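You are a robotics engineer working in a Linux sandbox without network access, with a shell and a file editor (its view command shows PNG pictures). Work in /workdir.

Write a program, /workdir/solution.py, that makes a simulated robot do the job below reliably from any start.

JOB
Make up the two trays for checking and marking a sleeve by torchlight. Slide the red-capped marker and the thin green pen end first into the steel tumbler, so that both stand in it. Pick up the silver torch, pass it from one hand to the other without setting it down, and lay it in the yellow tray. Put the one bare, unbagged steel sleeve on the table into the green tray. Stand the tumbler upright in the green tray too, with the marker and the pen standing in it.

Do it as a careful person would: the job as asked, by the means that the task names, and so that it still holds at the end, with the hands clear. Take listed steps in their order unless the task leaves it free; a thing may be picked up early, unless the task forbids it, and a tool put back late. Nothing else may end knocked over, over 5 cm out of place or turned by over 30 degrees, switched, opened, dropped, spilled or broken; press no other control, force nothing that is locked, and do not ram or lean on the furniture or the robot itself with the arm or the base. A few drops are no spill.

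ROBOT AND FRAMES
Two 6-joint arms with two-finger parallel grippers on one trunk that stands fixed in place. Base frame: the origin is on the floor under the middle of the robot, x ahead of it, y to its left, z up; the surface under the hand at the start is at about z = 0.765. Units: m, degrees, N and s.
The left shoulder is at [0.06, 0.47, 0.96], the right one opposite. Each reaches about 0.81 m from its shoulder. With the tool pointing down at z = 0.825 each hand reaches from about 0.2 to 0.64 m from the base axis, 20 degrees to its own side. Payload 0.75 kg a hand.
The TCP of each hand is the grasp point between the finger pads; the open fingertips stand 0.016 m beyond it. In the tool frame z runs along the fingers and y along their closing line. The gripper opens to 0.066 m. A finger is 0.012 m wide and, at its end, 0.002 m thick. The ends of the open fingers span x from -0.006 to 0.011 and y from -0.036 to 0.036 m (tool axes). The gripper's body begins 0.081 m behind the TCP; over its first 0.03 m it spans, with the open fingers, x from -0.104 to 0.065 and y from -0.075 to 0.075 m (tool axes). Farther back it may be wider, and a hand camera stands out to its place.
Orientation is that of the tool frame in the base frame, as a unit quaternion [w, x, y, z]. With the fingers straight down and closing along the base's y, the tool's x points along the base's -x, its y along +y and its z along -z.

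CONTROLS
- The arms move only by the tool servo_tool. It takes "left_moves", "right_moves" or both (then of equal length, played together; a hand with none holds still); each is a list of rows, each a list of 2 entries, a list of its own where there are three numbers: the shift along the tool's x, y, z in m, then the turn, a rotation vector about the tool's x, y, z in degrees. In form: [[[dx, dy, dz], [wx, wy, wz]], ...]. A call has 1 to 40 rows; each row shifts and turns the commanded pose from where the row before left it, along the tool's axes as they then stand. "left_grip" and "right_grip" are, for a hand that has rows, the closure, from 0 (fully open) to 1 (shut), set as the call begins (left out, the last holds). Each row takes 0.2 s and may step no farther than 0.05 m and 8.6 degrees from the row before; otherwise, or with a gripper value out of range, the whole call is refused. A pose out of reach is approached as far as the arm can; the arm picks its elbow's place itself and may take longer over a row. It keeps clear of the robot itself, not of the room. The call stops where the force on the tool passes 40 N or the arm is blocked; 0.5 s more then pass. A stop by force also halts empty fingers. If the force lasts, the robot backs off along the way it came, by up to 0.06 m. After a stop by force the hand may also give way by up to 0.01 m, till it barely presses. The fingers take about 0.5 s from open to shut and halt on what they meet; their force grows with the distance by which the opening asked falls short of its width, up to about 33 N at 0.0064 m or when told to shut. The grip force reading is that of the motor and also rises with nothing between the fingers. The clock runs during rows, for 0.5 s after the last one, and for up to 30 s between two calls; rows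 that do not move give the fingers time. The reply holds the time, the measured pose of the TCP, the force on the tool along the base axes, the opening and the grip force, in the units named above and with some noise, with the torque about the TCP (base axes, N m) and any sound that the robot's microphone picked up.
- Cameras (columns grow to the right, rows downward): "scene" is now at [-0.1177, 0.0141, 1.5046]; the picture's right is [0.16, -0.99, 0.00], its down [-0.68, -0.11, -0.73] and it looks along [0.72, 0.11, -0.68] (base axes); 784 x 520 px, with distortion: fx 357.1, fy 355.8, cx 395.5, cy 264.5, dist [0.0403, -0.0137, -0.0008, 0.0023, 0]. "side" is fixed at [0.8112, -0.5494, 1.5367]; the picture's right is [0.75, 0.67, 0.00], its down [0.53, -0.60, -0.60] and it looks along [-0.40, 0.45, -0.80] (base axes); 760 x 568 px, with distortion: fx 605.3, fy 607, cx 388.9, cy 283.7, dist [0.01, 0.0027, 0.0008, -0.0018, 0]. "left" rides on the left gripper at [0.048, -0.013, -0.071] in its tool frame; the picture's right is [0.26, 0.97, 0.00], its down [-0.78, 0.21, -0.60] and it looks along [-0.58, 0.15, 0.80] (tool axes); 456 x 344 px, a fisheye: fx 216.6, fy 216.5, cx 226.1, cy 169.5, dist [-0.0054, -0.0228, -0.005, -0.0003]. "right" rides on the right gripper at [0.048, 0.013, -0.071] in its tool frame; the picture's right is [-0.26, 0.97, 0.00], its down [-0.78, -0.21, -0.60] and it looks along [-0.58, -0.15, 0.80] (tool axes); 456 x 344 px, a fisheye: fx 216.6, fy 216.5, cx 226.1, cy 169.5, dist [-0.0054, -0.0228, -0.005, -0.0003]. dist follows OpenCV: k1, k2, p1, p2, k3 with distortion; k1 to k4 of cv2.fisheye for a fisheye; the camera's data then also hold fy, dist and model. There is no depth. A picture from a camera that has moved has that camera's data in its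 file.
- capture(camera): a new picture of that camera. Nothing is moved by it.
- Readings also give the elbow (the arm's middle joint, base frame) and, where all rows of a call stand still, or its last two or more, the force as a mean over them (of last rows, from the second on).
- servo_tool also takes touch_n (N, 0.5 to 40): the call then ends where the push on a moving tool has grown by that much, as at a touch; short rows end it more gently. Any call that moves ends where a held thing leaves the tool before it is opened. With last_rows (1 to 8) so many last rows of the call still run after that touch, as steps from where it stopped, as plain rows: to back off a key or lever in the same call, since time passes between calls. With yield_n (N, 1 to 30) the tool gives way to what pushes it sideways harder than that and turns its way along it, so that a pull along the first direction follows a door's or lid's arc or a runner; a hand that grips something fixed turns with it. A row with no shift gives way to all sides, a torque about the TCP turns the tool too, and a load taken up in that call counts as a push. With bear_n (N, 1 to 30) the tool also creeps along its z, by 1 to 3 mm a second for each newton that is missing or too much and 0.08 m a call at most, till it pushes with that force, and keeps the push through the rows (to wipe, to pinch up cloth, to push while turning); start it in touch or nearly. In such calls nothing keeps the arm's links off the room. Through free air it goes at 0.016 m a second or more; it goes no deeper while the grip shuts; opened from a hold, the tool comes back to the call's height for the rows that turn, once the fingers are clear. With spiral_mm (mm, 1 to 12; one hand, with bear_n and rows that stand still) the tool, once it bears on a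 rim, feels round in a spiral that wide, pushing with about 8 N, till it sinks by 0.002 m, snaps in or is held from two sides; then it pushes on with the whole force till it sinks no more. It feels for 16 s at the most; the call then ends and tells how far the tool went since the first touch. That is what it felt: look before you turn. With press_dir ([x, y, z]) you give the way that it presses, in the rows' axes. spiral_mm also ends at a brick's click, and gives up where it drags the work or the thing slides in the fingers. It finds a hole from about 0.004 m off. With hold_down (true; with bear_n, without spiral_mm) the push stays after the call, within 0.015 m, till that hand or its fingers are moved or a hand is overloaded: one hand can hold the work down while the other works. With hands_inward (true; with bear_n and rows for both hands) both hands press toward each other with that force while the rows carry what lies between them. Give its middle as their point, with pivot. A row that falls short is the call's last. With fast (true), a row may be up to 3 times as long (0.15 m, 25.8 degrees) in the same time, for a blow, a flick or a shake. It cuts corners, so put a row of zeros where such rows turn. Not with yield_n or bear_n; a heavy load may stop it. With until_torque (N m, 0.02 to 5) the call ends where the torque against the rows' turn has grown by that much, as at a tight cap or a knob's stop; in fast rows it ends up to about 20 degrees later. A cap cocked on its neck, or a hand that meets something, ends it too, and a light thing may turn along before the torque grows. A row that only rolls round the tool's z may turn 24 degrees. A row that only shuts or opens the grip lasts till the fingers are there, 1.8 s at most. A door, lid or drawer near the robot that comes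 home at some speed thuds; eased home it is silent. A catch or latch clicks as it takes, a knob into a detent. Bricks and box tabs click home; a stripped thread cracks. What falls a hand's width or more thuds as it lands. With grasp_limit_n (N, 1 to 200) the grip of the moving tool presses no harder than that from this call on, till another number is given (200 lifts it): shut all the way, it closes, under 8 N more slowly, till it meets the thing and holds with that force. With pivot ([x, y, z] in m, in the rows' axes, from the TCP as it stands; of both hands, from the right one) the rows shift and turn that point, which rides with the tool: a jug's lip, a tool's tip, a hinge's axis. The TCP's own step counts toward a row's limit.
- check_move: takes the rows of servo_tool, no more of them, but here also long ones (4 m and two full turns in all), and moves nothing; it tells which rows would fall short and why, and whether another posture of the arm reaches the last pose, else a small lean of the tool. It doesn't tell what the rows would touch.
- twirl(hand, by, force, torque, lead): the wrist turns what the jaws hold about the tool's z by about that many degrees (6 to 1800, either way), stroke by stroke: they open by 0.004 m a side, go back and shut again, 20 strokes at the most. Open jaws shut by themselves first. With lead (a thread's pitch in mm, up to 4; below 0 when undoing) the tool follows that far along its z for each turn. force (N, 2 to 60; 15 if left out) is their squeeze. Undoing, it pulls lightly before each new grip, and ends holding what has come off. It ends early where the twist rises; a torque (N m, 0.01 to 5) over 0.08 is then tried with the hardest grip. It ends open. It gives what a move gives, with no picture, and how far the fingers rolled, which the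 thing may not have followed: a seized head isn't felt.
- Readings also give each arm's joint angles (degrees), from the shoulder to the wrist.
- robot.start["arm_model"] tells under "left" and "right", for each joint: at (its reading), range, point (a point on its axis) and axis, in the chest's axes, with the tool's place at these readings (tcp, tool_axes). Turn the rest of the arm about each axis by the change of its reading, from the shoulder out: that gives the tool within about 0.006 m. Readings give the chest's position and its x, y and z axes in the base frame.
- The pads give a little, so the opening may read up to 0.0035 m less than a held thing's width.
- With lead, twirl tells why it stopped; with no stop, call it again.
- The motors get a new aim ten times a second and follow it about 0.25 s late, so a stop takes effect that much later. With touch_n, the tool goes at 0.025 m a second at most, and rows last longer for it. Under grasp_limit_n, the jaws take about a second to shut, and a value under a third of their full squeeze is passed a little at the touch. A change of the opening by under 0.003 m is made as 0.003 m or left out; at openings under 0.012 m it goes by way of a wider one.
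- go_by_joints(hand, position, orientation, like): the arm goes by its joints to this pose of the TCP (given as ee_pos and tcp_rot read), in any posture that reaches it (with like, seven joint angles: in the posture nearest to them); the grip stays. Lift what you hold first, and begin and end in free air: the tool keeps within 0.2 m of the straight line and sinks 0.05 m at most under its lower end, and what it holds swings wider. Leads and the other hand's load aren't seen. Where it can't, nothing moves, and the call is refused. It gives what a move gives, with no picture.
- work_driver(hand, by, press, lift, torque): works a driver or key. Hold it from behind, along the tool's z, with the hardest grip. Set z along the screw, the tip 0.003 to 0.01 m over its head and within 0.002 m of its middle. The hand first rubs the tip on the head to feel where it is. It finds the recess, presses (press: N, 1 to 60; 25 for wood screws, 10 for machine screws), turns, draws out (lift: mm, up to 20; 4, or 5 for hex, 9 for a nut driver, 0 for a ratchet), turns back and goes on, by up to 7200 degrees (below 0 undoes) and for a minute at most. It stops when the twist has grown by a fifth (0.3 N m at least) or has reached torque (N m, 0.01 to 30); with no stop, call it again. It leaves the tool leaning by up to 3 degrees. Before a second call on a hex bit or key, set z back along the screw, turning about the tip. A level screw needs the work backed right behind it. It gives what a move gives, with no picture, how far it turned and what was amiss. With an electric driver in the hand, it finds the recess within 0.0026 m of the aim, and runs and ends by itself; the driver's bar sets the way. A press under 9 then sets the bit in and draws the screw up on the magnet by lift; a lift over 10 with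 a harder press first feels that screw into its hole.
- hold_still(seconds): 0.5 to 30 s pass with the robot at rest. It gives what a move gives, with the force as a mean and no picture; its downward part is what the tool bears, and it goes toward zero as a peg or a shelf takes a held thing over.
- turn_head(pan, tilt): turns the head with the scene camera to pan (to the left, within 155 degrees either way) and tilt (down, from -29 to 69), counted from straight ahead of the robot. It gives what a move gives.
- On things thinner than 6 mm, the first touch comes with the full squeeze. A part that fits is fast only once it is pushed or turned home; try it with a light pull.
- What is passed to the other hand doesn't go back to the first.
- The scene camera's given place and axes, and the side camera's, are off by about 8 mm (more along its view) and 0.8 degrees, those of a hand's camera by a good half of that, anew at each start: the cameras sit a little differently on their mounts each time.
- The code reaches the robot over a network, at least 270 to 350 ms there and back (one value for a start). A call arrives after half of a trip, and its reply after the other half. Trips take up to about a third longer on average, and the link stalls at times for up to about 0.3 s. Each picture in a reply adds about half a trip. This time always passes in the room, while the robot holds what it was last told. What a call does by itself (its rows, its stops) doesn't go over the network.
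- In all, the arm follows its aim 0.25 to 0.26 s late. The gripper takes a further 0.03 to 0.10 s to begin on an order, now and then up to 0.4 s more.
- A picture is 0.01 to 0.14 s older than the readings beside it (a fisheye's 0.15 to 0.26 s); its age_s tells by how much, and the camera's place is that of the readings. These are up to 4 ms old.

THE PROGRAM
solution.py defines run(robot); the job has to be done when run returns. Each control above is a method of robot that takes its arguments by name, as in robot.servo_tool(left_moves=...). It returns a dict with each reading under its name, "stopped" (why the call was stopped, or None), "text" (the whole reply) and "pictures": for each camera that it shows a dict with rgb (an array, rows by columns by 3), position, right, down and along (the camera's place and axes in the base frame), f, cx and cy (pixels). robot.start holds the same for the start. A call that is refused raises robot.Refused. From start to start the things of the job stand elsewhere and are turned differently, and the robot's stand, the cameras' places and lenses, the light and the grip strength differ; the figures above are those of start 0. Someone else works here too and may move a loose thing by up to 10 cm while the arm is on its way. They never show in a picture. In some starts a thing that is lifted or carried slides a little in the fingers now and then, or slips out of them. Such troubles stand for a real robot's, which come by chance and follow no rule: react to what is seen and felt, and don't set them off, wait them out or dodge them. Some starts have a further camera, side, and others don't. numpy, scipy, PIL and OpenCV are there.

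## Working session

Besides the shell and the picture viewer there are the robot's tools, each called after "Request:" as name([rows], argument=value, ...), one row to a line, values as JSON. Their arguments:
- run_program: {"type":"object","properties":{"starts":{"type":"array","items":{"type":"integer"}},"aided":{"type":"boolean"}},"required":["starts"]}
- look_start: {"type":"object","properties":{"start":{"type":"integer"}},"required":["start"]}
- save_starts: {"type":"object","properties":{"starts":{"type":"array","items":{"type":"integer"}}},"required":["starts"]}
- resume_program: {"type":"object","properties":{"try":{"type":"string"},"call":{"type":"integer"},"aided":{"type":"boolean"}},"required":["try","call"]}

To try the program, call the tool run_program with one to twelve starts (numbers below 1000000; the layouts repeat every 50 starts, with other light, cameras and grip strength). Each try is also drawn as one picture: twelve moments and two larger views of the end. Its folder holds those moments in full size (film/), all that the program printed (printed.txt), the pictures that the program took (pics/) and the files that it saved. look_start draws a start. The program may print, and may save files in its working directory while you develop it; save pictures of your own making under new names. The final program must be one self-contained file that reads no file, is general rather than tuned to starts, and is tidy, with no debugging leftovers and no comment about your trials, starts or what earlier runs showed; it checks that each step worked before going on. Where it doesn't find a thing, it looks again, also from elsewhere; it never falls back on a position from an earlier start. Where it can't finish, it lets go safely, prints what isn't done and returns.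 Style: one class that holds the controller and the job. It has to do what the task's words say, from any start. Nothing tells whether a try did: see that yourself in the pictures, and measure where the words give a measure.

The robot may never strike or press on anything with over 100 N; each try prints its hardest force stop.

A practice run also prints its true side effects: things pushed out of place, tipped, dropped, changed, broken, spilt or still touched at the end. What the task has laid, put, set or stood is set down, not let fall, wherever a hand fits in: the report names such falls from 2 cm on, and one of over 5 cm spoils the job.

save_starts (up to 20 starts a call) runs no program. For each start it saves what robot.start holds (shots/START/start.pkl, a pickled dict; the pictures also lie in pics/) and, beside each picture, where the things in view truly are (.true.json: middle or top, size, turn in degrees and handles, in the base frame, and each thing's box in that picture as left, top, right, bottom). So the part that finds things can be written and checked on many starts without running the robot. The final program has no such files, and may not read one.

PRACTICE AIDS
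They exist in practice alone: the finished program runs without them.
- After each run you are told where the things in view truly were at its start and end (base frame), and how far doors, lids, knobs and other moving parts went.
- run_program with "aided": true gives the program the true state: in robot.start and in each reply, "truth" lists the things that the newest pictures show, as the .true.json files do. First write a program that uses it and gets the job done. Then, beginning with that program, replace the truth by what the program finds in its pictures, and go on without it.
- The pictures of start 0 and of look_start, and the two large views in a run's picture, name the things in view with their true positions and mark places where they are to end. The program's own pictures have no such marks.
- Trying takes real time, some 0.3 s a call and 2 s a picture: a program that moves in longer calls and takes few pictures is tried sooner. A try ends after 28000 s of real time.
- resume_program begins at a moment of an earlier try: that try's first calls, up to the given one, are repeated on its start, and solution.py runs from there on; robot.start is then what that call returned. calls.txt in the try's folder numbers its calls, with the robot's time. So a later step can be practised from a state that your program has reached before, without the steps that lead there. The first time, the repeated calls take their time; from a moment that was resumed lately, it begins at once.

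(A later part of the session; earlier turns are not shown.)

```bash
cd /workdir; cat src/c_vision.py src/d_arms.py
```

```text
# ------------------------------------------------------------------ vision

def camera_pose(picture):
    return pose(picture["position"], np.array([picture["right"], picture["down"], picture["along"]]).T)


def pixels(lens, points):
    """Pixel places of points in the camera's frame; far outside if it cannot see them."""
    x, y, z = np.moveaxis(points, -1, 0)
    k = lens["dist"]
    if lens["model"] == "fisheye":
        aside = np.hypot(x, y) + 1e-12
        angle = np.minimum(np.arctan2(aside, z), 1.4)
        a2 = angle * angle
        scale = angle * (1 + a2 * (k[0] + a2 * (k[1] + a2 * (k[2] + a2 * k[3])))) / aside
        x, y = x * scale, y * scale
    else:
        z = np.maximum(z, 0.55 * np.hypot(x, y))
        x, y = x / z, y / z
        r2 = x * x + y * y
        scale = 1 + r2 * (k[0] + r2 * (k[1] + r2 * k[4]))
        x, y = (x * scale + 2 * k[2] * x * y + k[3] * (r2 + 2 * x * x),
                y * scale + k[2] * (r2 + 2 * y * y) + 2 * k[3] * x * y)
    return np.stack([lens["f"] * x + lens["cx"], lens["fy"] * y + lens["cy"]], -1).astype(np.float32)


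def sample(image, places):
    """Interpolated values at pixel places (m, n, 2); zero outside the picture."""
    return cv2.remap(image, places, None, cv2.INTER_LINEAR)


def lens_mask(picture):
    """One where the picture is usable, else zero."""
    free = np.zeros(picture["rgb"].shape[:2], np.float32)
    free[3:-3, 3:-3] = 1
    if picture["model"] == "fisheye":
        rows, columns = np.indices(free.shape)
        free[np.hypot(columns - picture["cx"], rows - picture["cy"]) > picture["f"]] = 0
    return free


def analyse(picture):
    """A view: the picture with its tint channels and edge directions."""
    rgb = cv2.GaussianBlur(picture["rgb"].astype(np.float32), (0, 0), 0.7)
    grey = (rgb.max(2) > 70) & (rgb.max(2) < 235) & (rgb.min(2) > 0.6 * rgb.max(2))
    cast = np.median(rgb[grey] / rgb[grey].mean(1, keepdims=True), 0) if grey.any() else np.ones(3)
    rgb = rgb / cast.astype(np.float32)
    (r, g, b), top, tone = np.moveaxis(rgb, -1, 0), rgb.max(2) + 10, np.sqrt(rgb + 10)
    window = 51 if picture["model"] == "fisheye" else 25
    around = cv2.medianBlur(np.minimum(top, 255).astype(np.uint8), window)
    lightest = cv2.dilate(around, np.ones((window, window), np.uint8))
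    detail = tone - 0.8 * cv2.GaussianBlur(tone, (0, 0), 2.5)
    gx, gy = (cv2.Sobel(detail, cv2.CV_32F, dx, 1 - dx, scale=1 / 8) for dx in (1, 0))
    xx, yy, xy = (gx * gx).mean(2), (gy * gy).mean(2), (gx * gy).mean(2)
    floor = max(0.12, 2.5 * float(np.sqrt(np.percentile((xx + yy)[grey], 35))) if grey.any() else 0)
    field = np.dstack([xx - yy, 2 * xy]) / (xx + yy + floor ** 2)[..., None]
    tints = np.clip([(g - np.maximum(r, b)) / top / 0.24 - 0.2,
                     (np.minimum(r, g) - b) / top / 0.4 - 0.4,
                     (r - g - np.maximum(g - b, 0)) / top / 0.32 - 0.3,
                     (0.72 - top / lightest) / 0.25,
                     (rgb.min(2) + 10 - np.minimum(around, 225)) / 30 - 0.2,
                     (xx + yy) / (xx + yy + 4 * floor ** 2)], 0, 1).astype(np.float32)
    return Record(lens=picture, tone=tone, tints=tints, field=field, floor=floor, free=lens_mask(picture),
                  blurred={}, pose=camera_pose(picture))


def hide(view, points, margin=4):
    """Leave out the part of the view that the convex hull of these points covers."""
    local = carry(inverse(view.pose), points)
    local = local[unit(local)[:, 2] > 0.1]
    if len(local) > 2:
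        hull = cv2.convexHull(pixels(view.lens, local).round().astype(np.int32))
        cv2.fillConvexPoly(view.free, hull, 0)
        cv2.polylines(view.free, [hull], True, 0, 2 * margin)


def layers(view, blur):
    """Edge directions and tints, spread by that many pixels."""
    if blur not in view.blurred:
        field, tints = view.field, np.dstack(view.tints)
        if blur:
            field = cv2.GaussianBlur(field, (0, 0), blur) * (1 + 0.15 * blur)
            tints = cv2.GaussianBlur(tints, (0, 0), blur)
            tints[..., :BUSY - 1] = np.minimum(tints[..., :BUSY - 1] * (1 + 0.3 * blur), 1)
        view.blurred[blur] = field, tints
    return view.blurred[blur]


def agreement(view, form, poses, blur=0, least=0.5):
    """How well the view shows the shape at each pose (1 at best), and what share of it is in view.
    The score falls where that share is less than least."""
    if len(poses) > 1500:
        parts = [agreement(view, form, poses[k:k + 1500], blur, least) for k in range(0, len(poses), 1500)]
        return tuple(np.concatenate(part) for part in zip(*parts))
    field, tints = layers(view, blur)
    local = inverse(view.pose) @ poses
    points, across, shown, _ = outline(form, inverse(local)[:, :3, 3])
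    places = pixels(view.lens, carry(local, points))
    du, dv = np.moveaxis(unit(pixels(view.lens, carry(local, points + 0.001 * across)) - places), -1, 0)
    found = sample(field, places)
    weight = shown * sample(view.free, places)
    total = (weight * (found[..., 0] * (du * du - dv * dv) + found[..., 1] * 2 * du * dv)).sum(1)
    share = weight.sum(1) / np.maximum(shown.sum(1), 1)
    score = total / np.maximum(weight.sum(1), least * shown.sum(1) + 1)
    if len(form.spots):
        places = pixels(view.lens, carry(local, form.spots[:, :3]))
        found, tint, weight = sample(tints, places), form.spots[:, 3].astype(int), form.spots[:, 4]
        value = np.where(tint == STEEL, found[..., :3].max(-1), found[:, np.arange(len(tint)), tint - 1])
        missing, weight = np.where(weight > 0, 1 - value, value), abs(weight) * sample(view.free, places)
        score = score - (weight * missing).sum(1) / np.maximum(weight.sum(1) / abs(form.spots[:, 4]).sum(), 0.3)
    return score, share


def pixel_size(view, point):
    return np.linalg.norm(point - view.pose[:3, 3]) / view.lens["f"]


def marks(view, form, at):
    """The shape's edge marks that show at that pose: points (shape's frame), ways across
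    (base axes), tints, and the size of a pixel at each."""
    points, across, shown, tint = outline(form, carry(inverse(at), view.pose[None, :3, 3]))
    points, across = points[shown], across[shown] @ at[:3, :3].T
    size = np.linalg.norm(carry(at, points) - view.pose[:3, 3], axis=1) / view.lens["f"]
    return points, across, tint[shown[0]], size


def leverage(points, across, at):
    """How far each mark moves across its edge for each part of a twist of the pose."""
    return np.hstack([across, np.cross(points @ at[:3, :3].T, across)])


def measure_edges(view, form, at, reach):
    """Look for each edge mark of the shape at that pose, up to reach pixels aside. Gives the
    marks that are found, the ways across, how far off they are seen, and their weights."""
    points, across, tint, size = marks(view, form, at)
    steps = np.arange(-reach - 2, reach + 2.1, 0.5)
    rails = carry(at, points)[:, None] + (size[:, None] * steps)[..., None] * across[:, None]
    places = pixels(view.lens, carry(inverse(view.pose), rails))
    tone, steps = sample(view.tone, places), steps[4:-4]
    strength = np.linalg.norm(tone[:, 5:-3] - tone[:, 3:-5], axis=-1) / np.sqrt(3)
    colour = sample(layers(view, 0)[1], places)[np.arange(len(tint)), :, tint - 1]
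    strength *= np.where(tint[:, None] == STEEL, 1, np.clip(2 * (colour[:, :-8] - colour[:, 8:]), 0, 1))
    peak = (strength * np.exp(-0.7 * (steps / reach) ** 2)).argmax(1)
    inner = np.clip(peak, 1, len(steps) - 2)
    before, top, after = (strength[np.arange(len(peak)), inner + k] for k in (-1, 0, 1))
    offset = steps[inner] + 0.5 * np.clip((after - before) / np.maximum(2 * (2 * top - before - after), 1e-6), -1, 1)
    good = (peak == inner) & (top > 1.5 * view.floor) & (sample(view.free, places).min(1) > 0.9)
    weight = np.where(tint == STEEL, 0.6, 1.0) / size
    return points[good], across[good], (offset * size)[good], weight[good]


def fit(view, form, at, spread, least=0.5):
    """The shape's pose in the view, near the expected one. spread: rows of twists, each of one
    standard deviation. Also gives what the picture says of the twist from the expected pose."""
    points, across, _, size = marks(view, form, at)
    effect = leverage(points, across, at) @ spread.T / size[:, None]
    power, mix = np.linalg.eigh(2 * effect.T @ effect / max(len(points), 1))
    spread, reach = mix.T @ spread, np.sqrt(np.maximum(power, 1e-9))
    chance, kept, level, count = np.random.default_rng(0), np.zeros((1, len(spread))), 1.3 * reach.max(), 3000
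    while True:
        steps = chance.normal(size=(count, len(spread))) * np.minimum(1.3, level / reach)
        tries = np.vstack([kept, kept[np.arange(count) % len(kept)] + steps])
        score, _ = agreement(view, form, twisted(at, tries @ spread), int(np.clip(level / 2, 0, 4)), least)
        kept = tries[np.argsort(0.006 * (tries ** 2).sum(1) - score)[:12]]
        if level < 1:
            break
        level, count = min(level / 2, 6), 500

    amount = kept[0]
    for aside in (4, 3, 2.5):
        now = twisted(at, amount @ spread)
        points, across, offset, weight = measure_edges(view, form, now, aside)
        rows = leverage(points, across, now) * weight[:, None]
        wanted = offset * weight + rows @ (amount @ spread)
        for _ in range(4):
            trust = rows.T / (1 + (wanted - rows @ (amount @ spread)) ** 2)
            info, pull = trust @ rows, trust @ wanted
            amount = np.linalg.solve(spread @ info @ spread.T + np.eye(len(spread)), spread @ pull)
    now = twisted(at, amount @ spread)
    score, share = agreement(view, form, np.stack([now, twisted(at, kept[0] @ spread)]), 0, least)
    return Record(pose=now, score=score.mean(), share=share[0], info=info, pull=pull, strain=np.linalg.norm(amount))


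def stripe_votes(view, name, poses):
    """For each pose of a pen and each of its stripes: the point, the pixel, and the vote of the view,
    by the length that it sees. A stripe should show its tint more than both its sides do."""
    z, tint, weight = STRIPES[name].T
    radius, tint = SHAPES[name].rest[2, 3], tint.astype(int)
    points = carry(poses, vec(0, 0, z))
    rays = points - view.pose[:3, 3]
    across = np.cross(rays, poses[:, None, :3, 2])
    length = np.linalg.norm(across, axis=-1) / (rays ** 2).sum(-1) * np.linalg.norm(rays.mean((0, 1)))
    light = np.log(view.tone.max(2))
    maps = cv2.GaussianBlur(np.dstack([*view.tints[:RED], -light / 0.3, light / 0.15]), (0, 0),
                            0.3 * radius / pixel_size(view, points.mean((0, 1))))
    places = [pixels(view.lens, carry(inverse(view.pose), points + side * radius * unit(across))) for side in (-2, 0, 2)]
    left, middle, right = (sample(maps, at)[:, np.arange(len(z)), tint - 1] for at in places)
    ridge = np.clip(middle - np.maximum(left, right) - 0.3 * (tint == DARK), 0, 1)
    lacking = np.select([tint == BRIGHT, tint == DARK], [0.3, 1 - ridge], np.clip(1 - 2 * middle, 0, 1))
    return points, places[1], length * weight * (ridge - 0.5 * lacking * (weight > 0))


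def promising(view, form, points):
    """Which of these points are in view and have the shape's cue near them."""
    tint, reach = form.cue
    plain = (view.tints[tint - 1] * view.free < 0.2).astype(np.uint8)
    local = carry(inverse(view.pose), points)
    places = pixels(view.lens, local)[None]
    aside = sample(cv2.distanceTransform(plain, cv2.DIST_L2, 3), places)[0]
    return (aside * np.linalg.norm(local, axis=1) / view.lens["f"] < reach) & (sample(lens_mask(view.lens), places)[0] > 0.5)


def search(view, form, poses, step, least, count=6):
    """The best fits, the best first, among poses of a resting thing on a grid of that step."""
    size = pixel_size(view, poses[:, :3, 3].mean(0))
    score, _ = agreement(view, form, poses, int(np.clip(round(step / size / 2), 1, 4)), least)
    spread = np.diag([step, step, 0.5 * size, 0, 0, 0.12 * (form.period > 0)])
    fits = []
    while len(fits) < count and score.max() > 0:
        best = poses[score.argmax()]
        fits.append(fit(view, form, best, spread, least))
        near = np.linalg.norm(poses[:, :3, 3] - best[:3, 3], axis=1) < 2.5 * step
        score[near & (poses[:, :3, 2] @ best[:3, 2] > 0.8)] = -1
    return sorted(fits, key=lambda found: -found.score)


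# -------------------------------------------------------------------- arms
# Joints count as on the right arm. Costs are pure numbers: 0 is easy, 1 a little awkward.

AWKWARD, IMPOSSIBLE = 13.0, 30.0
SHOULDER = {"left": np.array([0.06, 0.47, 0.96]), "right": np.array([0.06, -0.47, 0.96])}
UPPER_ARM, ELBOW_OFFSET, FOREARM, TOOL = 0.3059, np.arctan2(0.06, 0.3), 0.3, 0.1997
LOWEST, HIGHEST = DEG * np.array([[-120, -95, 39, -170, 10, -170], [120, 69, 152, 170, 123, 170]])
LEEWAY = DEG * np.array([10, 8, 25, 25, 25, 25])
DOWN = np.diag([-1.0, 1.0, -1.0])
# Weight and friction leave each joint this far beyond its command, after it rose or fell.
LAG_RISING, LAG_FALLING = DEG * np.array([[-0.13, 0.35, -0.05, -0.15, -0.15, -0.2], [0.13, 2.3, 0.7, 0.18, 0.3, 0.2]])

WIDEST, PAD_X, TIP_Z = 0.066, 0.003, 0.016
# Sections of a finger: z, x from and to, y from and to beyond half the opening.
FINGER = np.array([(-0.081, -0.027, 0.031, 0.006, 0.030), (-0.052, -0.026, 0.031, 0.006, 0.030),
                   (-0.040, -0.021, 0.020, 0.005, 0.027), (-0.014, -0.0115, 0.0145, 0.003, 0.015),
                   (TIP_Z, -0.002, 0.009, 0.0, 0.003)])
FINGER_CORNERS = np.array([(np.interp(z, *FINGER[:, [0, x]].T), np.interp(z, *FINGER[:, [0, y]].T), z)
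                           for z in TIP_Z - np.array([0, 6, 13, 21, 30, 39, 48, 56, 68, 82, 97]) / 1000
                           for x in (1, 2) for y in (3, 4)])
# The rail, the camera and the motor of a hand, each from one corner to the other, and points on them and the wrist.
HAND_BOXES = np.array([[(-0.022, -0.075, -0.113), (0.022, 0.075, -0.081)],
                       [(0.030, -0.024, -0.110), (0.067, 0.024, -0.067)],
                       [(-0.104, -0.023, -0.135), (-0.022, 0.023, -0.087)]])
HAND_BODY = np.vstack([vec(*grid(*map(np.linspace, low, high, counts)))
                       for (low, high), counts in zip(HAND_BOXES, ((2, 7, 2), (2, 3, 2), (4, 2, 2)))]
                      + [0.04 * circle(6) + z * UP for z in (-0.15, -0.2, -0.24)])


def other(hand):
    return HANDS[1 - HANDS.index(hand)]


def forward(hand, angles):
    """The tool's poses at these joint angles."""
    swing, lift, bend, roll, pitch, spin = np.moveaxis(angles, -1, 0)
    upper_arm, forearm = about_z(swing) @ about_y(lift + ELBOW_OFFSET), about_z(swing) @ about_y(lift + bend)
    axes = forearm @ about_z(roll) @ about_y(pitch) @ about_z(spin)
    return pose(SHOULDER[hand] + UPPER_ARM * upper_arm[..., 2] + FOREARM * forearm[..., 2] + TOOL * axes[..., 2], axes)


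def joints(hand, poses):
    """Joint angles for poses of the tool, with the elbow up; out of reach, those of a stretched arm."""
    x, y, z = np.moveaxis(poses[..., :3, 3] - TOOL * poses[..., :3, 2] - SHOULDER[hand], -1, 0)
    span = np.clip(np.sqrt(x * x + y * y + z * z), 0.05, UPPER_ARM + FOREARM - 1e-4)
    swing, slope = np.arctan2(y, x), np.arctan2(np.hypot(x, y), z)
    lift = slope - np.arccos((UPPER_ARM ** 2 + span ** 2 - FOREARM ** 2) / (2 * UPPER_ARM * span)) - ELBOW_OFFSET
    fall = slope + np.arccos((FOREARM ** 2 + span ** 2 - UPPER_ARM ** 2) / (2 * FOREARM * span))
    wrist = about_y(-fall) @ about_z(-swing) @ poses[..., :3, :3]
    return np.stack([swing, lift, fall - lift, np.arctan2(wrist[..., 1, 2], wrist[..., 0, 2]),
                     np.arccos(np.clip(wrist[..., 2, 2], -1, 1)), np.arctan2(wrist[..., 2, 1], -wrist[..., 2, 0])], -1)


def sway(hand, angles):
    """The tool's twist for a unit turn of each joint, one column a joint."""
    at, near = forward(hand, angles), forward(hand, angles + 1e-5 * np.eye(6))
    return np.hstack([(near - at)[:, :3, 3], turn_of(near[:, :3, :3] @ at[:3, :3].T)]).T / 1e-5


def joint_cost(angles):
    """The cost of being near the ends of the joints' ranges."""
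    margin = np.minimum(angles - LOWEST, HIGHEST - angles) / LEEWAY
    return (2 * np.clip(1 - margin, 0, 3) ** 2 + 8 * np.clip(1 - 4 * margin, 0, 1) + IMPOSSIBLE * (margin < 0)).sum(-1)


def pinch_cost(room, margin):
    """The cost of passing with less room than the margin."""
    return 4 * np.clip(1 - room / margin, 0, 2) ** 2 + IMPOSSIBLE * (room < -0.003)


def finger_points(side, gap):
    return (FINGER_CORNERS + np.multiply.outer(gap, (0, 0.5, 0))[..., None, :]) * (1, side, 1)


def hand_points(gap):
    """Points on the hand, in the tool's frame, for each opening."""
    body = np.broadcast_to(HAND_BODY, np.shape(gap) + HAND_BODY.shape)
    return np.concatenate([finger_points(-1, gap), finger_points(1, gap), body], -2)


def body_distance(points):
    """About how far points, in the tool's frame, are from the body of the hand."""
    points = points[..., None, :]
    return np.maximum(HAND_BOXES[:, 0] - points, points - HAND_BOXES[:, 1]).max(-1).min(-1)


def fingers_distance(points, gap):
    """About how far points, in the tool's frame, are from the fingers and what is between them."""
    x, y, z = np.moveaxis(points, -1, 0)
    x_from, x_to, _, y_to = (np.interp(z, FINGER[:, 0], column) for column in FINGER.T[1:])
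    return np.max([x_from - x, x - x_to, abs(y) - gap / 2 - y_to, z - TIP_Z], 0)


def backed(poses, by):
    """Poses of the tool drawn back along its fingers."""
    return shifted(poses, -by * poses[..., :3, 2])


def between(values, places, marks=None):
    """Rows interpolated at these places; the given rows stand at marks, or evenly from 0 to 1."""
    marks = np.linspace(0, 1, len(values)) if marks is None else marks
    return np.stack([np.interp(places, marks, column) for column in values.T], -1)


def row_steps(poses):
    """The shifts and the turns (degrees) from each pose to the next, in its own axes."""
    steps = inverse(poses[:-1]) @ poses[1:]
    return steps[:, :3, 3], turn_of(steps[:, :3, :3]) / DEG


def cheapest(costs, dear_costs, batch=150, most=3000):
    """The index and total of the best option. dear_costs(indices) is asked only where it may matter."""
    order, best, total = np.argsort(costs)[:most], None, IMPOSSIBLE
    for first in range(0, len(order), batch):
        some = order[first:first + batch]
        some = some[costs[some] < total]
        if not len(some):
            break
        totals = costs[some] + dear_costs(some)
        if totals.min() < total:
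            best, total = some[totals.argmin()], totals.min()
    return best, total


# ------------------------------------------------------------------ grasps
# A grasp is a pose of the tool in the thing's frame, with the opening before it and a cost.

# Standard deviations of a held thing's twist in the tool's axes: as it settles, and after a slip.
ROD_PLAY = [(0.005, 0.001, 0.003, 0.015, 0.08, 0.015), (0.015, 0.001, 0.009, 0.015, 0.24, 0.015)]
SWING_PLAY = (0.006, 0.006, 0.006, 0.08, 0.2, 0.08)
WALL_PLAY = [(0.004, 0.001, 0.004, 0.04, 0.05, 0.04), (0.008, 0.002, 0.008, 0.25, 0.2, 0.25)]


def grasp_set(point, axes, depth, gap, cost, widths, play=ROD_PLAY):
    """Grasps that have the point on the pads' middle line, that deep behind the fingertips.
    widths: the least and the most that the fingers read when they hold the thing and nothing else."""
    poses = pose(point, axes) @ pose(vec(-PAD_X, 0, depth - TIP_Z), np.eye(3))
    return Record(poses=poses, gap=gap + 0 * cost, cost=cost, widths=widths, play=play)


def along_axis(place, facing, tilt, roll):
    """Tool axes and points for grasps across a lying thing, at a place on its axis."""
    axes = about_z(roll) @ about_y(-np.pi / 2) @ about_z(np.pi * (facing < 0)) @ about_y(tilt) @ DOWN
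    return vec(0, 0, place), axes


def pen_grasps(name, upper_end, widths):
    """Near one end, best the one that is to stand up, with the fingertips at the table
    and the hand leaning away from the other end."""
    end, tilt, spare = grid((-1, 1), DEG * np.array([0, 10, 18, 26]), (0.012, 0.018, 0.026))
    radius, length = SHAPES[name].rest[2, 3], SHAPES[name].walls[-1, 0]
    depth = (min(radius + 0.001, 0.008) - 0.0055 * np.sin(tilt)) / np.cos(tilt)
    cost = 0.4 * abs(tilt - 18 * DEG) / (10 * DEG) + 30 * (0.026 - spare) + 0.4 * (end != upper_end)
    return grasp_set(*along_axis(end * (length - 0.024), end, tilt, 0), depth, 2 * radius + spare, cost, widths)


def torch_grasps(places, rolls, gaps):
    """Across the shaft, best near the neck, where the torch is in balance."""
    place, facing, tilt, roll, gap = grid(places, (-1, 1), DEG * np.array([-38, -27, -14, 0, 14, 27, 38]),
                                          DEG * np.array(rolls), gaps)
    depth = (0.015 - 0.0055 * abs(np.sin(tilt))) / np.cos(tilt)
    cost = 3 * tilt ** 2 + 2 * (abs(roll) - abs(roll).min()) + 200 * (place.max() - place)
    return grasp_set(*along_axis(place, facing, tilt, roll), depth, gap, cost, (0.022, 0.034))


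def wall_grasps(radius, height, depth, taper, gap, widths):
    """One finger inside and one outside the wall, whose top is at that radius and height."""
    around, facing, tilt = grid(np.arange(24) * 15 * DEG, (-1, 1), DEG * 10.5 * np.arange(-5, 6))
    frame = pose(0 * UP, about_z(around)) @ pose((0, radius, height), about_x(-taper))
    axes = about_z(np.pi * (facing < 0)) @ about_y(tilt) @ DOWN
    cost = 5 * tilt ** 2 + 6 * (abs(tilt) > 45 * DEG)
    grasps = grasp_set(vec(0, 0, -0.3 * depth * np.cos(tilt)), axes, 0.7 * depth, gap, cost, widths, WALL_PLAY)
    grasps.poses = frame @ grasps.poses
    return grasps


def righting_grasps():
    """Across the narrow part of a tipped tumbler. To stand it up, the hand has to lean towards its mouth."""
    facing, tilt, roll = grid((-1, 1), DEG * np.array([-40, -25, 0, 20, 30, 40]), DEG * np.arange(-2, 3) * 14)
    return grasp_set(*along_axis(0.028, facing, facing * tilt, roll), 0.012, WIDEST, abs(roll), (0.048, 0.063))


GRASPS = {"marker": pen_grasps("marker", 1, (0.011, 0.024)), "pen": pen_grasps("pen", -1, (0.003, 0.016)),
          "torch": torch_grasps([0.014], (-10, 0, 10), (0.040, 0.052)),
          "sleeve": wall_grasps(0.027, 0.035, 0.024, 0.0, 0.034, (0.002, 0.022)),
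          "tumbler": wall_grasps(0.0345, TUMBLER_HEIGHT, 0.030, 6 * DEG, 0.026, (0.0012, 0.010))}
TAKE_OVER, RIGHTING = torch_grasps((-0.016, -0.023), (-130, -112, 112, 130), [0.042]), righting_grasps()


def in_tumbler(name, foot, towards, lean, end):
    """Poses of a pen in the tumbler's frame: its lower end at foot, leaning towards that
    bearing, with its own z up (end 1) or down (end -1)."""
    axes = about_z(towards) @ about_y(lean)
    flip = np.where(np.reshape(end, (-1, 1, 1)) > 0, about_z(np.pi), about_y(np.pi))
    return pose(foot + TUMBLER_FLOOR * UP + SHAPES[name].walls[-1, 0] * axes[..., 2], axes @ flip)


def stances(name):
    """The ways in which a pen may stand in the tumbler."""
    radius = SHAPES[name].rest[2, 3]
    feet = (0.024 - radius) * np.vstack([0 * UP, circle(6) / 2, circle(12)])
    tops = (0.035 - radius) * np.vstack([0 * UP, circle(6) / 3, circle(14) * 2 / 3, circle(28)])
    foot, top, end = grid(np.arange(len(feet)), np.arange(len(tops)), (-1, 1))
    x, y, _ = (tops[top] - feet[foot]).T
    return in_tumbler(name, feet[foot], np.arctan2(y, x), np.arctan2(np.hypot(x, y), TUMBLER_HEIGHT - TUMBLER_FLOOR), end)


STANCES, PEN_AXIS = {name: stances(name) for name in PENS}, axial(-0.068, 0.068, 12)
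```

```bash
cd /workdir; cat src/z_dev.py; cat build.sh lg.sh sh.sh ed.py rp.py exp_tail.py; ls runs | tail -30; ./lg.sh 023_start89 120 400 200 | tail -70
```

```text
# ================= development tail
import pickle, time, traceback
STAGE = "all"
NAMES={'marker pen':'marker','pen':'pen','torch':'torch','bare steel sleeve':'sleeve','steel tumbler':'tumbler','green bore-ok tray':'green tray','yellow sample tray':'yellow tray'}
_fit=fit; FITS=[]
def fit(view,form,at,spread,least=.5):
    f=_fit(view,form,at,spread,least); FITS.append((form,at,f)); return f
def r1(v,k=1): return np.round(np.asarray(v,float),k).tolist()
class Spy:
    def __init__(s,robot): s._r=robot; s.n=0; s.truth={}; s.start=robot.start; s.Refused=robot.Refused
    def __getattr__(s,k):
        f=getattr(s._r,k)
        def g(**kw):
            s.n+=1; r=f(**kw)
            if k=='capture': s.truth={NAMES[t['name']]:t for t in r.get('truth') or [] if t['name'] in NAMES and 'centre' in t}
            return r
        return g
class Dev(Job):
    def __init__(s,robot):
        s.out=open('log.txt','w'); s.rec=[]; s.t0=time.time(); super().__init__(Spy(robot))
    def log(s,*a): print(f'[{s.robot.n}]',*a,*([round(time.time()-s.t0),round(time.process_time()),s.reading['time_s']] if a[0]=='=====' else []),file=s.out,flush=True)
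    def rep(s,tag,hand,goal):
        t=s.tool(hand); s.log(tag,hand,r1(goal[:3,3],3),'err',r1((t-goal)[:3,3]*1000),r1(turn_of(t[:3,:3]@goal[:3,:3].T)/DEG),'q',r1(s.posture(hand)/DEG,0),'F',s.reading[hand+'_contact_force'],'w',s.opening(hand),s.reading[hand+'_grasp_force'])
    def slide(s,hand,goal,*a,**k):
        try: return super().slide(hand,goal,*a,**k)
        finally: s.rep('slide',hand,goal)
    def travel(s,hand,goal,*a,**k):
        try: super().travel(hand,goal,*a,**k)
        finally: s.rep('travel',hand,goal)
    def press(s,hand,goal,*a):
        r=super().press(hand,goal,*a); s.rep('pressed',hand,goal); return r
    def set_grip(s,hand,gap):
        super().set_grip(hand,gap); s.log('grip',hand,round(gap,3),'->',s.opening(hand),s.reading[hand+'_grasp_force'],'F',s.reading[hand+'_contact_force'])
    def plan_pick(s,hand,name,goal):
        p=super().plan_pick(hand,name,goal); s.log('plan_pick',hand,name,goal,p and (round(float(p.cost),2),'gap',float(p.gap),'z',r1(p.end[:3,2],2),'x',r1(p.end[:3,0],2))); return p
    def attempt(s,step,*a):
        def g(*a):
            try: return step(*a)
            except Setback as e: s.log('RECOVER',e); raise
        return super().attempt(g,*a)
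    def sight_standing(s,v,n):
        e=s.evidence[n].copy(); r=super().sight_standing(v,n); s.st[n]=round(float((s.evidence[n]-np.maximum(e-e.max(),-2.5)).max()),2) if (s.evidence[n]!=e).any() else 'low'; return r
    def is_gone(s,hand,name):
        del FITS[:]; r=super().is_gone(hand,name); s.log('GONE?',name,r,round(float(s.share(s.v,name)),2),[(round(float(f.score),2),round(float(f.strain),1)) for _,_,f in FITS])
        cv2.imwrite(f'o{s.robot.n:03d}_{hand}.jpg',cv2.resize(s.v.lens['rgb'][...,::-1],None,fx=2,fy=2,interpolation=cv2.INTER_CUBIC)); return r
    def has_swung(s,name):
        r=super().has_swung(name); v=s.v; at=s.pose_of(name); s.log('SWUNG?',name,r,r1(at[:3,2],2),r1(at[:3,3],3),s.robot.truth.get(name))
        im=cv2.resize(v.lens['rgb'][...,::-1],None,fx=2,fy=2,interpolation=cv2.INTER_CUBIC)
        for u in pixels(v.lens,carry(inverse(v.pose)@at,marks(v,s.form(name),at)[0])): cv2.circle(im,tuple((((u+.5)*2-.5)*8).round().astype(int).tolist()),8,(255,0,255),-1,cv2.LINE_AA,3)
        cv2.imwrite(f'o{s.robot.n:03d}_scene.jpg',im); return r
    def take_view(s,camera):
        s.v=super().take_view(camera); return s.v
    def look(s,camera,*wanted):
        before=pickle.dumps({k:getattr(s,k) for k in('reading','state','cov','resting','held','standing','mount','last_posture','torch_taker','evidence','blocked','missed','tipped','checked','relayed') if k!='reading' or 'pictures' not in s.reading or not s.reading['pictures']})
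        del FITS[:]; s.st={}; seen=super().look(camera,*wanted); v=s.v; T=s.robot.truth
        s.rec.append(dict(n=s.robot.n,camera=camera,wanted=wanted,before=before,pic={k:x for k,x in v.lens.items() if k!='rgb'},truth=T,seen=seen,tool={h:s.tool(h) for h in HANDS},at={n:s.pose_of(n) for n in s.known()},pose=v.pose))
        e=s.state[s.part[camera]] if camera=='scene' else np.r_[(s.tool(camera)-s.read_pose(camera))[:3,3],turn_of(s.tool(camera)[:3,:3]@s.read_pose(camera)[:3,:3].T)]; s.log('LOOK',camera,wanted[:2],'d',r1(e[:3]*1000),'e',r1(e[3:]/DEG))
        im=cv2.resize(v.lens['rgb'][...,::-1],None,fx=2,fy=2,interpolation=cv2.INTER_CUBIC); m=cv2.resize(v.clear,None,fx=2,fy=2,interpolation=cv2.INTER_NEAREST)==0; im[m,0]=im[m,0]//2+50
        for n in SHAPES:
            F=[f for form,at,f in FITS if form is SHAPES[n] or form is SHAPES[n].sought or n=='tumbler' and (form is TIPPED_TUMBLER or form is TIPPED_TUMBLER.sought)]
            if not F and n not in s.standing: continue
            txt=''
            if n in s.known():
                at=s.pose_of(n); c=carry(at,np.array([[0,0,SHAPES[n].walls[[0,-1],0].mean()]]))[0]
                if n in T: txt=f"est-true {r1((c-T[n]['centre'])*1000)} tilt {T[n].get('tilt')}"
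                if n in s.held: h=s.held[n].pose; txt+=f' held {r1(h[:3,3]*1000)} axis {r1(h[:3,2],3)}'
                P=marks(v,s.form(n),at)[0]; txt+=' TIPPED'*s.is_tipped(n)
                for u in pixels(v.lens,carry(inverse(v.pose)@at,P)): cv2.circle(im,tuple((((u+.5)*2-.5)*8).round().astype(int).tolist()),8,(255,0,255) if n in seen else (0,255,255),-1,cv2.LINE_AA,3)
            s.log('    ',n,'ok' if n in seen else 'MISS',[(round(float(f.score),2),round(float(f.share),2),round(float(f.strain),1)) for f in (F if len(F)<3 else F[:1]+sorted(F[1:-1],key=lambda f:-f.score)[:2]+F[-1:])],s.st.get(n,''),txt)
        cv2.imwrite(f'o{s.robot.n:03d}_{camera}.jpg',im)
        return seen
    def advance(s,name):
        if name!=getattr(s,'now',0): s.log('=====',name); s.now=name
        return super().advance(name)
def run(robot):
    j=Dev(robot)
    try: j.run()
    except SystemExit: pass
    except Exception: j.log(traceback.format_exc()); print(traceback.format_exc()[-700:])
    pickle.dump(j.rec,open('rec.pkl','wb')); j.log('time',j.reading['time_s'],time.time()-j.t0)
#!/bin/bash
# build.sh [dev]
cd /workdir; cat src/a_base.py src/b_shapes.py src/c_vision.py src/d_arms.py src/e_job.py > sol.py
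if [ "$1" = dev ]; then cat sol.py src/z_dev.py > solution.py; elif [ "$1" = final ]; then cp sol.py solution.py; fi
#!/bin/bash
# lg.sh run from to : compact log
awk -v a=${2:-0} -v b=${3:-9999} '{n=substr($1,2)+0} n>=a && n<=b' runs/$1*/log.txt | sed -e 's/np.float64//g; s/; the commanded pose.*//; s/<run_path>.//; s/, /,/g; s/  */ /g' | cut -c1-${4:-200}
#!/bin/bash
# sh.sh run cols scale start:n ...
R=$1; C=$2; S=$3; shift 3; F=""
for a in "$@"; do s=${a%:*}; n=${a#*:}; ./lg.sh ${R}_start$s $n $n 170 | grep -v RECOVER | sed "s/^/$s/"; F="$F $(ls runs/${R}_start$s/o$(printf %03d $n)*)"; done
python3 mont.py v/a.png $C $S $F
def sub(f,a,b,c=1):
    f={'A':'src/a_base.py','B':'src/b_shapes.py','V':'src/c_vision.py','D':'src/d_arms.py','J':'src/e_job.py','Z':'src/z_dev.py'}.get(f,f)
    s=open(f).read(); assert s.count(a)>=1,(f,a); assert c==0 or s.count(a)==1,('many',a); open(f,'w').write(s.replace(a,b))
def cut(f,start,end,new):
    f={'A':'src/a_base.py','B':'src/b_shapes.py','V':'src/c_vision.py','D':'src/d_arms.py','J':'src/e_job.py','Z':'src/z_dev.py'}.get(f,f)
    s=open(f).read(); assert s.count(start)==1,(start,s.count(start)); i=s.index(start); j=s.index(end,i+len(start)) if end else len(s); open(f,'w').write(s[:i]+new+s[j:])
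"""replay helpers"""
from ev0 import *
import sol,os,types
class Unp(pickle.Unpickler): pass
def runs(pat): return sorted(d for p in pat.split(',') for d in glob.glob(f'runs/{p}*') if os.path.exists(d+'/rec.pkl'))
def recs(d):
    R=pickle.load(open(d+'/rec.pkl','rb')); F=sorted(f for f in glob.glob(d+'/pics/*.png') if '/000_' not in f); F.sort(key=lambda f:int(f.split('/')[-1].split('_')[0]))
    C=[int(l.split()[0]) for l in open(d+'/calls.txt') if l.strip().endswith('capture')]; F=dict(zip(C,F))
    for r in R:
        f=F[r['n']]
        assert r['camera'] in f,(r['n'],f); r['file']=f; r['run']=d[5:]
    return R
def picture(r): return dict(r['pic'],rgb=cv2.imread(r['file'])[...,::-1].copy())
def true_pose(n,t,like=None):
    c=np.array(t['centre'])
    if n in PENS:
        if c[2]<0.78: return resting(SHAPES[n],*c[:2],t['yaw']*DEG)
        return None
    if n=='torch': return resting(SHAPES[n],*c[:2],t['yaw']*DEG,TABLE+.002*(c[2]>9)) if c[2]<.79 else None
    h=SHAPES[n].walls[-1,0]/2
    return resting(SHAPES[n],*c[:2],t['yaw']*DEG,TABLE if c[2]-h<.7665 else c[2]-h) if c[2]-h<.772 and t['tilt']<5 else None
class Fake:
    Refused=Exception
    def __init__(s,r): s.r=r; s.start=pickle.loads(r['before']).get('reading') or pickle.load(open('shots/0/start.pkl','rb'))
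    def capture(s,camera): return {'pictures':{camera:picture(s.r)}}
def job_at(r,cls=Job):
    j=cls(Fake(r))
    for k,v in pickle.loads(r['before']).items(): setattr(j,k,v)
    return j

def pic_of(d,n):
    F=sorted(f for f in glob.glob(d+'/pics/*.png') if '/000_' not in f); F.sort(key=lambda f:int(f.split('/')[-1].split('_')[0]))
    C=[int(l.split()[0]) for l in open(d+'/calls.txt') if l.strip().endswith('capture')]
    return dict(zip(C,F))[n]

# ---- experiment
import glob,json
def restore(robot,d,n):
    j=Dev(robot); R={r['n']:r for r in pickle.load(open(f'/workdir/runs/{d}/rec.pkl','rb'))}
    for k,v in pickle.loads(R[n]['before']).items():
        if k!='reading': setattr(j,k,v)
    P={}
    for h in HANDS:
        f=f'/workdir/runs/{d}/pics/000_{h}.'; p=json.load(open(f+'json')); p={k:np.array(v) if isinstance(v,list) else v for k,v in p.items()}; p['rgb']=cv2.imread(f+'png')[...,::-1].copy(); P[h]=p
    j.robot.start=dict(robot.start,pictures=P); j.lens=P; j.robot.n=n
    return j
def run(robot):
    j=restore(robot,*RESUME)
    try: experiment(j)
    except Exception: j.log(traceback.format_exc()); print(traceback.format_exc()[-700:])
    pickle.dump(j.rec,open('rec.pkl','wb'))
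016_start62
017_start58
018_start58
019_start58
020_start64
020_start65
020_start66
020_start67
020_start68
020_start69
020_start70
020_start72
020_start73
020_start74
020_start75
020_start76
021_start64
022_start67
023_start77
023_start78
023_start79
023_start80
023_start81
023_start82
023_start83
023_start85
023_start86
023_start87
023_start88
023_start89
[166] green tray ok [(0.66,0.37,1.0)] est-true [4.4,2.8,0.5] tilt 0
[166] yellow tray ok [(0.72,0.56,0.4)] 
[166] marker ok [] 5.3 est-true [10.4,7.2,-2.4] tilt 102
[166] tumbler ok [(0.63,1.0,1.5)] est-true [4.4,2.8,-0.5] tilt 0
[166] torch ok [(0.46,1.0,1.2)] est-true [6.5,-0.9,-1.3] tilt 72
[166] pen MISS [] 1.59 est-true [3.8,-3.9,0.0] tilt 86
[166] plan_pick left tumbler green tray (1.79,'gap',0.026,'z',[0.31,-0.21,-0.93],'x',[-0.89,0.28,-0.36])
[167] travel left [0.626,0.259,0.95] err [0.6,0.3,0.7] [-0.1,0.1,0.2] q [-19.0,38.0,56.0,-6.0,66.0,1.0] F [-22.5,8.2,-3.8] w 0.066 0.0
[168] LOOK left ('tumbler',) d [4.7,4.1,-0.7] e [-0.2,-0.5,-0.1]
[168] yellow tray ok [(0.65,0.44,0.6)] 
[168] marker ok [] 5.88 est-true [11.2,7.4,-2.4] tilt 102
[168] tumbler ok [(0.61,1.0,0.6)] est-true [5.1,3.0,-0.5] tilt 0
[168] torch ok [(0.42,1.0,0.8)] est-true [6.5,-1.0,-1.3] tilt 72
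[168] pen ok [] 2.02 est-true [4.6,-3.7,0.0] tilt 86
[168] plan_pick left tumbler green tray (1.75,'gap',0.026,'z',[0.31,-0.21,-0.93],'x',[-0.89,0.28,-0.36])
[169] grip left 0.026 -> 0.026 0.1 F [-21.7,8.0,-3.8]
[170] travel left [0.625,0.261,0.915] err [-2.2,-0.8,-0.7] [0.2,0.1,-0.6] q [-19.0,39.0,62.0,-7.0,59.0,2.0] F [2.1,-0.7,4.7] w 0.026 0.0
[171] slide left [0.636,0.253,0.883] err [0.2,1.1,-0.6] [-0.3,0.1,0.1] q [-19.0,43.0,60.0,-7.0,56.0,2.0] F [-20.0,7.8,1.5] w 0.026 0.1
[172] slide left [0.647,0.246,0.85] err [0.3,0.8,0.2] [0.2,-0.2,0.2] q [-20.0,48.0,57.0,-6.0,54.0,1.0] F [-19.6,8.4,3.0] w 0.026 0.1
[172] pressed left [0.647,0.246,0.85] err [0.3,0.8,0.2] [0.2,-0.2,0.2] q [-20.0,48.0,57.0,-6.0,54.0,1.0] F [-19.6,8.4,3.0] w 0.026 0.1
[173] grip left 0 -> 0.0034 28.9 F [-22.2,8.3,0.2]
[174] slide left [0.648,0.246,0.9] err [-2.1,0.7,-12.2] [0.4,1.5,-0.1] q [-20.0,47.0,51.0,-6.0,62.0,0.0] F [2.4,0.6,-9.9] w 0.0034 29.3
[175] slide left [0.648,0.246,0.9] err [0.4,-0.0,0.3] [0.2,-0.2,-0.0] q [-20.0,46.0,51.0,-6.0,62.0,0.0] F [29.9,-9.9,-1.3] w 0.0034 28.8
[176] LOOK left () d [5.2,4.6,-0.7] e [-0.2,-0.4,-0.1]
[176] yellow tray ok [(0.56,0.37,0.6)] 
[176] marker ok [] 3.05 est-true [-8.8,0.8,-2.6] tilt 73
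[176] tumbler ok [(0.7,0.62,1.3),(0.71,0.6,0.8)] est-true [4.2,2.8,-1.8] tilt 2 held [34.9,-24.6,81.5] axis [-0.364,-0.087,-0.927]
[176] torch ok [(0.36,0.36,0.5)] est-true [6.5,-0.9,-1.3] tilt 72
[176] pen ok [] 5.87 est-true [-3.1,4.2,2.4] tilt 91
[177] travel left [0.567,0.293,0.91] err [0.7,-0.4,5.1] [-0.4,-0.4,-0.1] q [-21.0,25.0,86.0,4.0,47.0,-25.0] F [18.0,-7.1,-4.2] w 0.0033 28.9
[178] LOOK left ('green tray','tumbler') d [4.5,5.6,-0.8] e [-0.2,0.0,0.1]
[178] green tray ok [(0.93,0.82,1.2)] est-true [4.8,5.6,0.5] tilt 0
[178] marker ok [] 2.85 est-true [-7.8,-3.3,-1.9] tilt 73
[178] tumbler ok [(0.79,0.62,1.6),(0.76,0.61,0.7)] est-true [3.6,3.5,-1.1] tilt 1 held [34.8,-24.9,82.2] axis [-0.358,-0.082,-0.93]
[178] sleeve ok [(0.87,1.0,2.9)] est-true [5.2,4.3,0.5] tilt 0
[178] pen ok [] 5.8 est-true [1.4,-0.5,0.9] tilt 90
[179] travel left [0.559,0.415,0.911] err [-1.2,-0.5,3.4] [-0.0,-0.5,0.1] q [-9.0,19.0,96.0,7.0,44.0,-29.0] F [0.8,-0.1,4.7] w 0.0033 29.0
[180] GONE? green tray False 0.49 [(0.95,1.1)]
[181] slide left [0.559,0.415,0.899] err [0.4,0.4,2.0] [-0.3,-0.2,0.1] q [-9.0,20.0,97.0,6.0,42.0,-29.0] F [2.1,-1.0,5.6] w 0.0033 28.5
[182] slide left [0.559,0.415,0.853] err [1.1,-0.2,1.8] [-0.2,-0.2,0.1] q [-9.0,24.0,99.0,8.0,35.0,-30.0] F [1.1,1.4,7.7] w 0.0033 28.9
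[182] pressed left [0.559,0.415,0.856] err [1.1,-0.2,-1.2] [-0.2,-0.2,0.1] q [-9.0,24.0,99.0,8.0,35.0,-30.0] F [1.1,1.4,7.7] w 0.0033 28.9
[183] grip left 0.026 -> 0.0264 0.0 F [2.4,0.3,0.5]
[184] slide left [0.534,0.413,0.92] err [-0.7,-0.0,-4.0] [-0.2,0.8,-0.2] q [-10.0,15.0,101.0,7.0,43.0,-30.0] F [13.9,-1.8,-5.4] w 0.0264 0.1
[185] travel left [0.28,0.47,1.06] err [-1.6,-1.3,4.9] [-0.0,-1.6,-0.2] q [-1.0,-28.0,116.0,0.0,91.0,-1.0] F [12.1,-2.0,4.5] w 0.0264 0.1
[186] grip left 0.066 -> 0.066 0.0 F [-2.1,0.4,-3.6]
[187] LOOK scene ('tumbler','green tray') d [-29.6,-1.1,10.1] e [-0.5,-1.1,0.5]
[187] green tray ok [(0.78,0.8,0.8)] est-true [5.2,3.4,0.5] tilt 0
[187] yellow tray ok [(0.72,0.74,0.7)] 
[187] marker ok [] 5.16 est-true [2.5,6.2,-0.9] tilt 73
[187] tumbler ok [(0.51,1.0,1.0)] est-true [0.7,1.3,-0.5] tilt 0
[187] torch ok [(0.46,1.0,0.9)] est-true [6.8,-0.6,-1.3] tilt 72
[187] sleeve ok [(0.77,0.85,1.1)] est-true [5.5,4.9,0.5] tilt 0
[187] pen MISS [] 0.0 est-true [-0.3,-2.9,1.7] tilt 89
[188] LOOK scene ('green tray','yellow tray') d [-29.4,-1.4,9.8] e [-0.5,-1.1,0.5]
[188] green tray ok [(0.79,0.79,0.5)] est-true [5.2,3.0,0.5] tilt 0
[188] yellow tray ok [(0.72,0.75,0.7)] 
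[188] marker ok [] 5.03 est-true [2.1,6.0,-0.9] tilt 73
[188] tumbler ok [(0.5,1.0,0.7)] est-true [0.2,1.1,-0.5] tilt 0
[188] torch ok [(0.47,1.0,0.9)] est-true [6.8,-0.2,-1.3] tilt 72
[188] sleeve ok [(0.76,0.86,0.7)] est-true [5.6,6.3,0.5] tilt 0
[188] pen MISS [] 0.0 est-true [-0.8,-3.1,1.7] tilt 89
[189] travel left [0.486,0.385,0.96] err [0.3,1.3,-7.7] [0.2,0.9,0.1] q [-12.0,17.0,87.0,1.0,76.0,-1.0] F [-14.0,3.9,-1.4] w 0.066 0.1
[190] LOOK left ('tumbler','pen') d [3.3,3.9,-0.5] e [-0.6,0.4,-0.1]
[190] green tray ok [(0.96,0.63,0.7)] est-true [4.5,3.5,0.5] tilt 0
[190] marker ok [] 5.21 est-true [4.4,8.4,-0.9] tilt 73
[190] tumbler ok [(0.72,1.0,1.4)] est-true [2.5,3.5,-0.5] tilt 0
[190] sleeve ok [(0.88,0.79,2.5)] est-true [4.5,4.7,0.5] tilt 0
[190] pen ok [(0.03,0.18,0.0)] 2.08 est-true [-3.0,6.6,2.6] tilt 89
[191] travel left [0.28,0.47,1.06] err [-1.0,-0.2,3.6] [0.2,-0.7,0.3] q [-1.0,-28.0,116.0,1.0,91.0,-2.0] F [11.6,-2.2,3.8] w 0.066 0.0
[191] time 457.5 891.6536371707916
```

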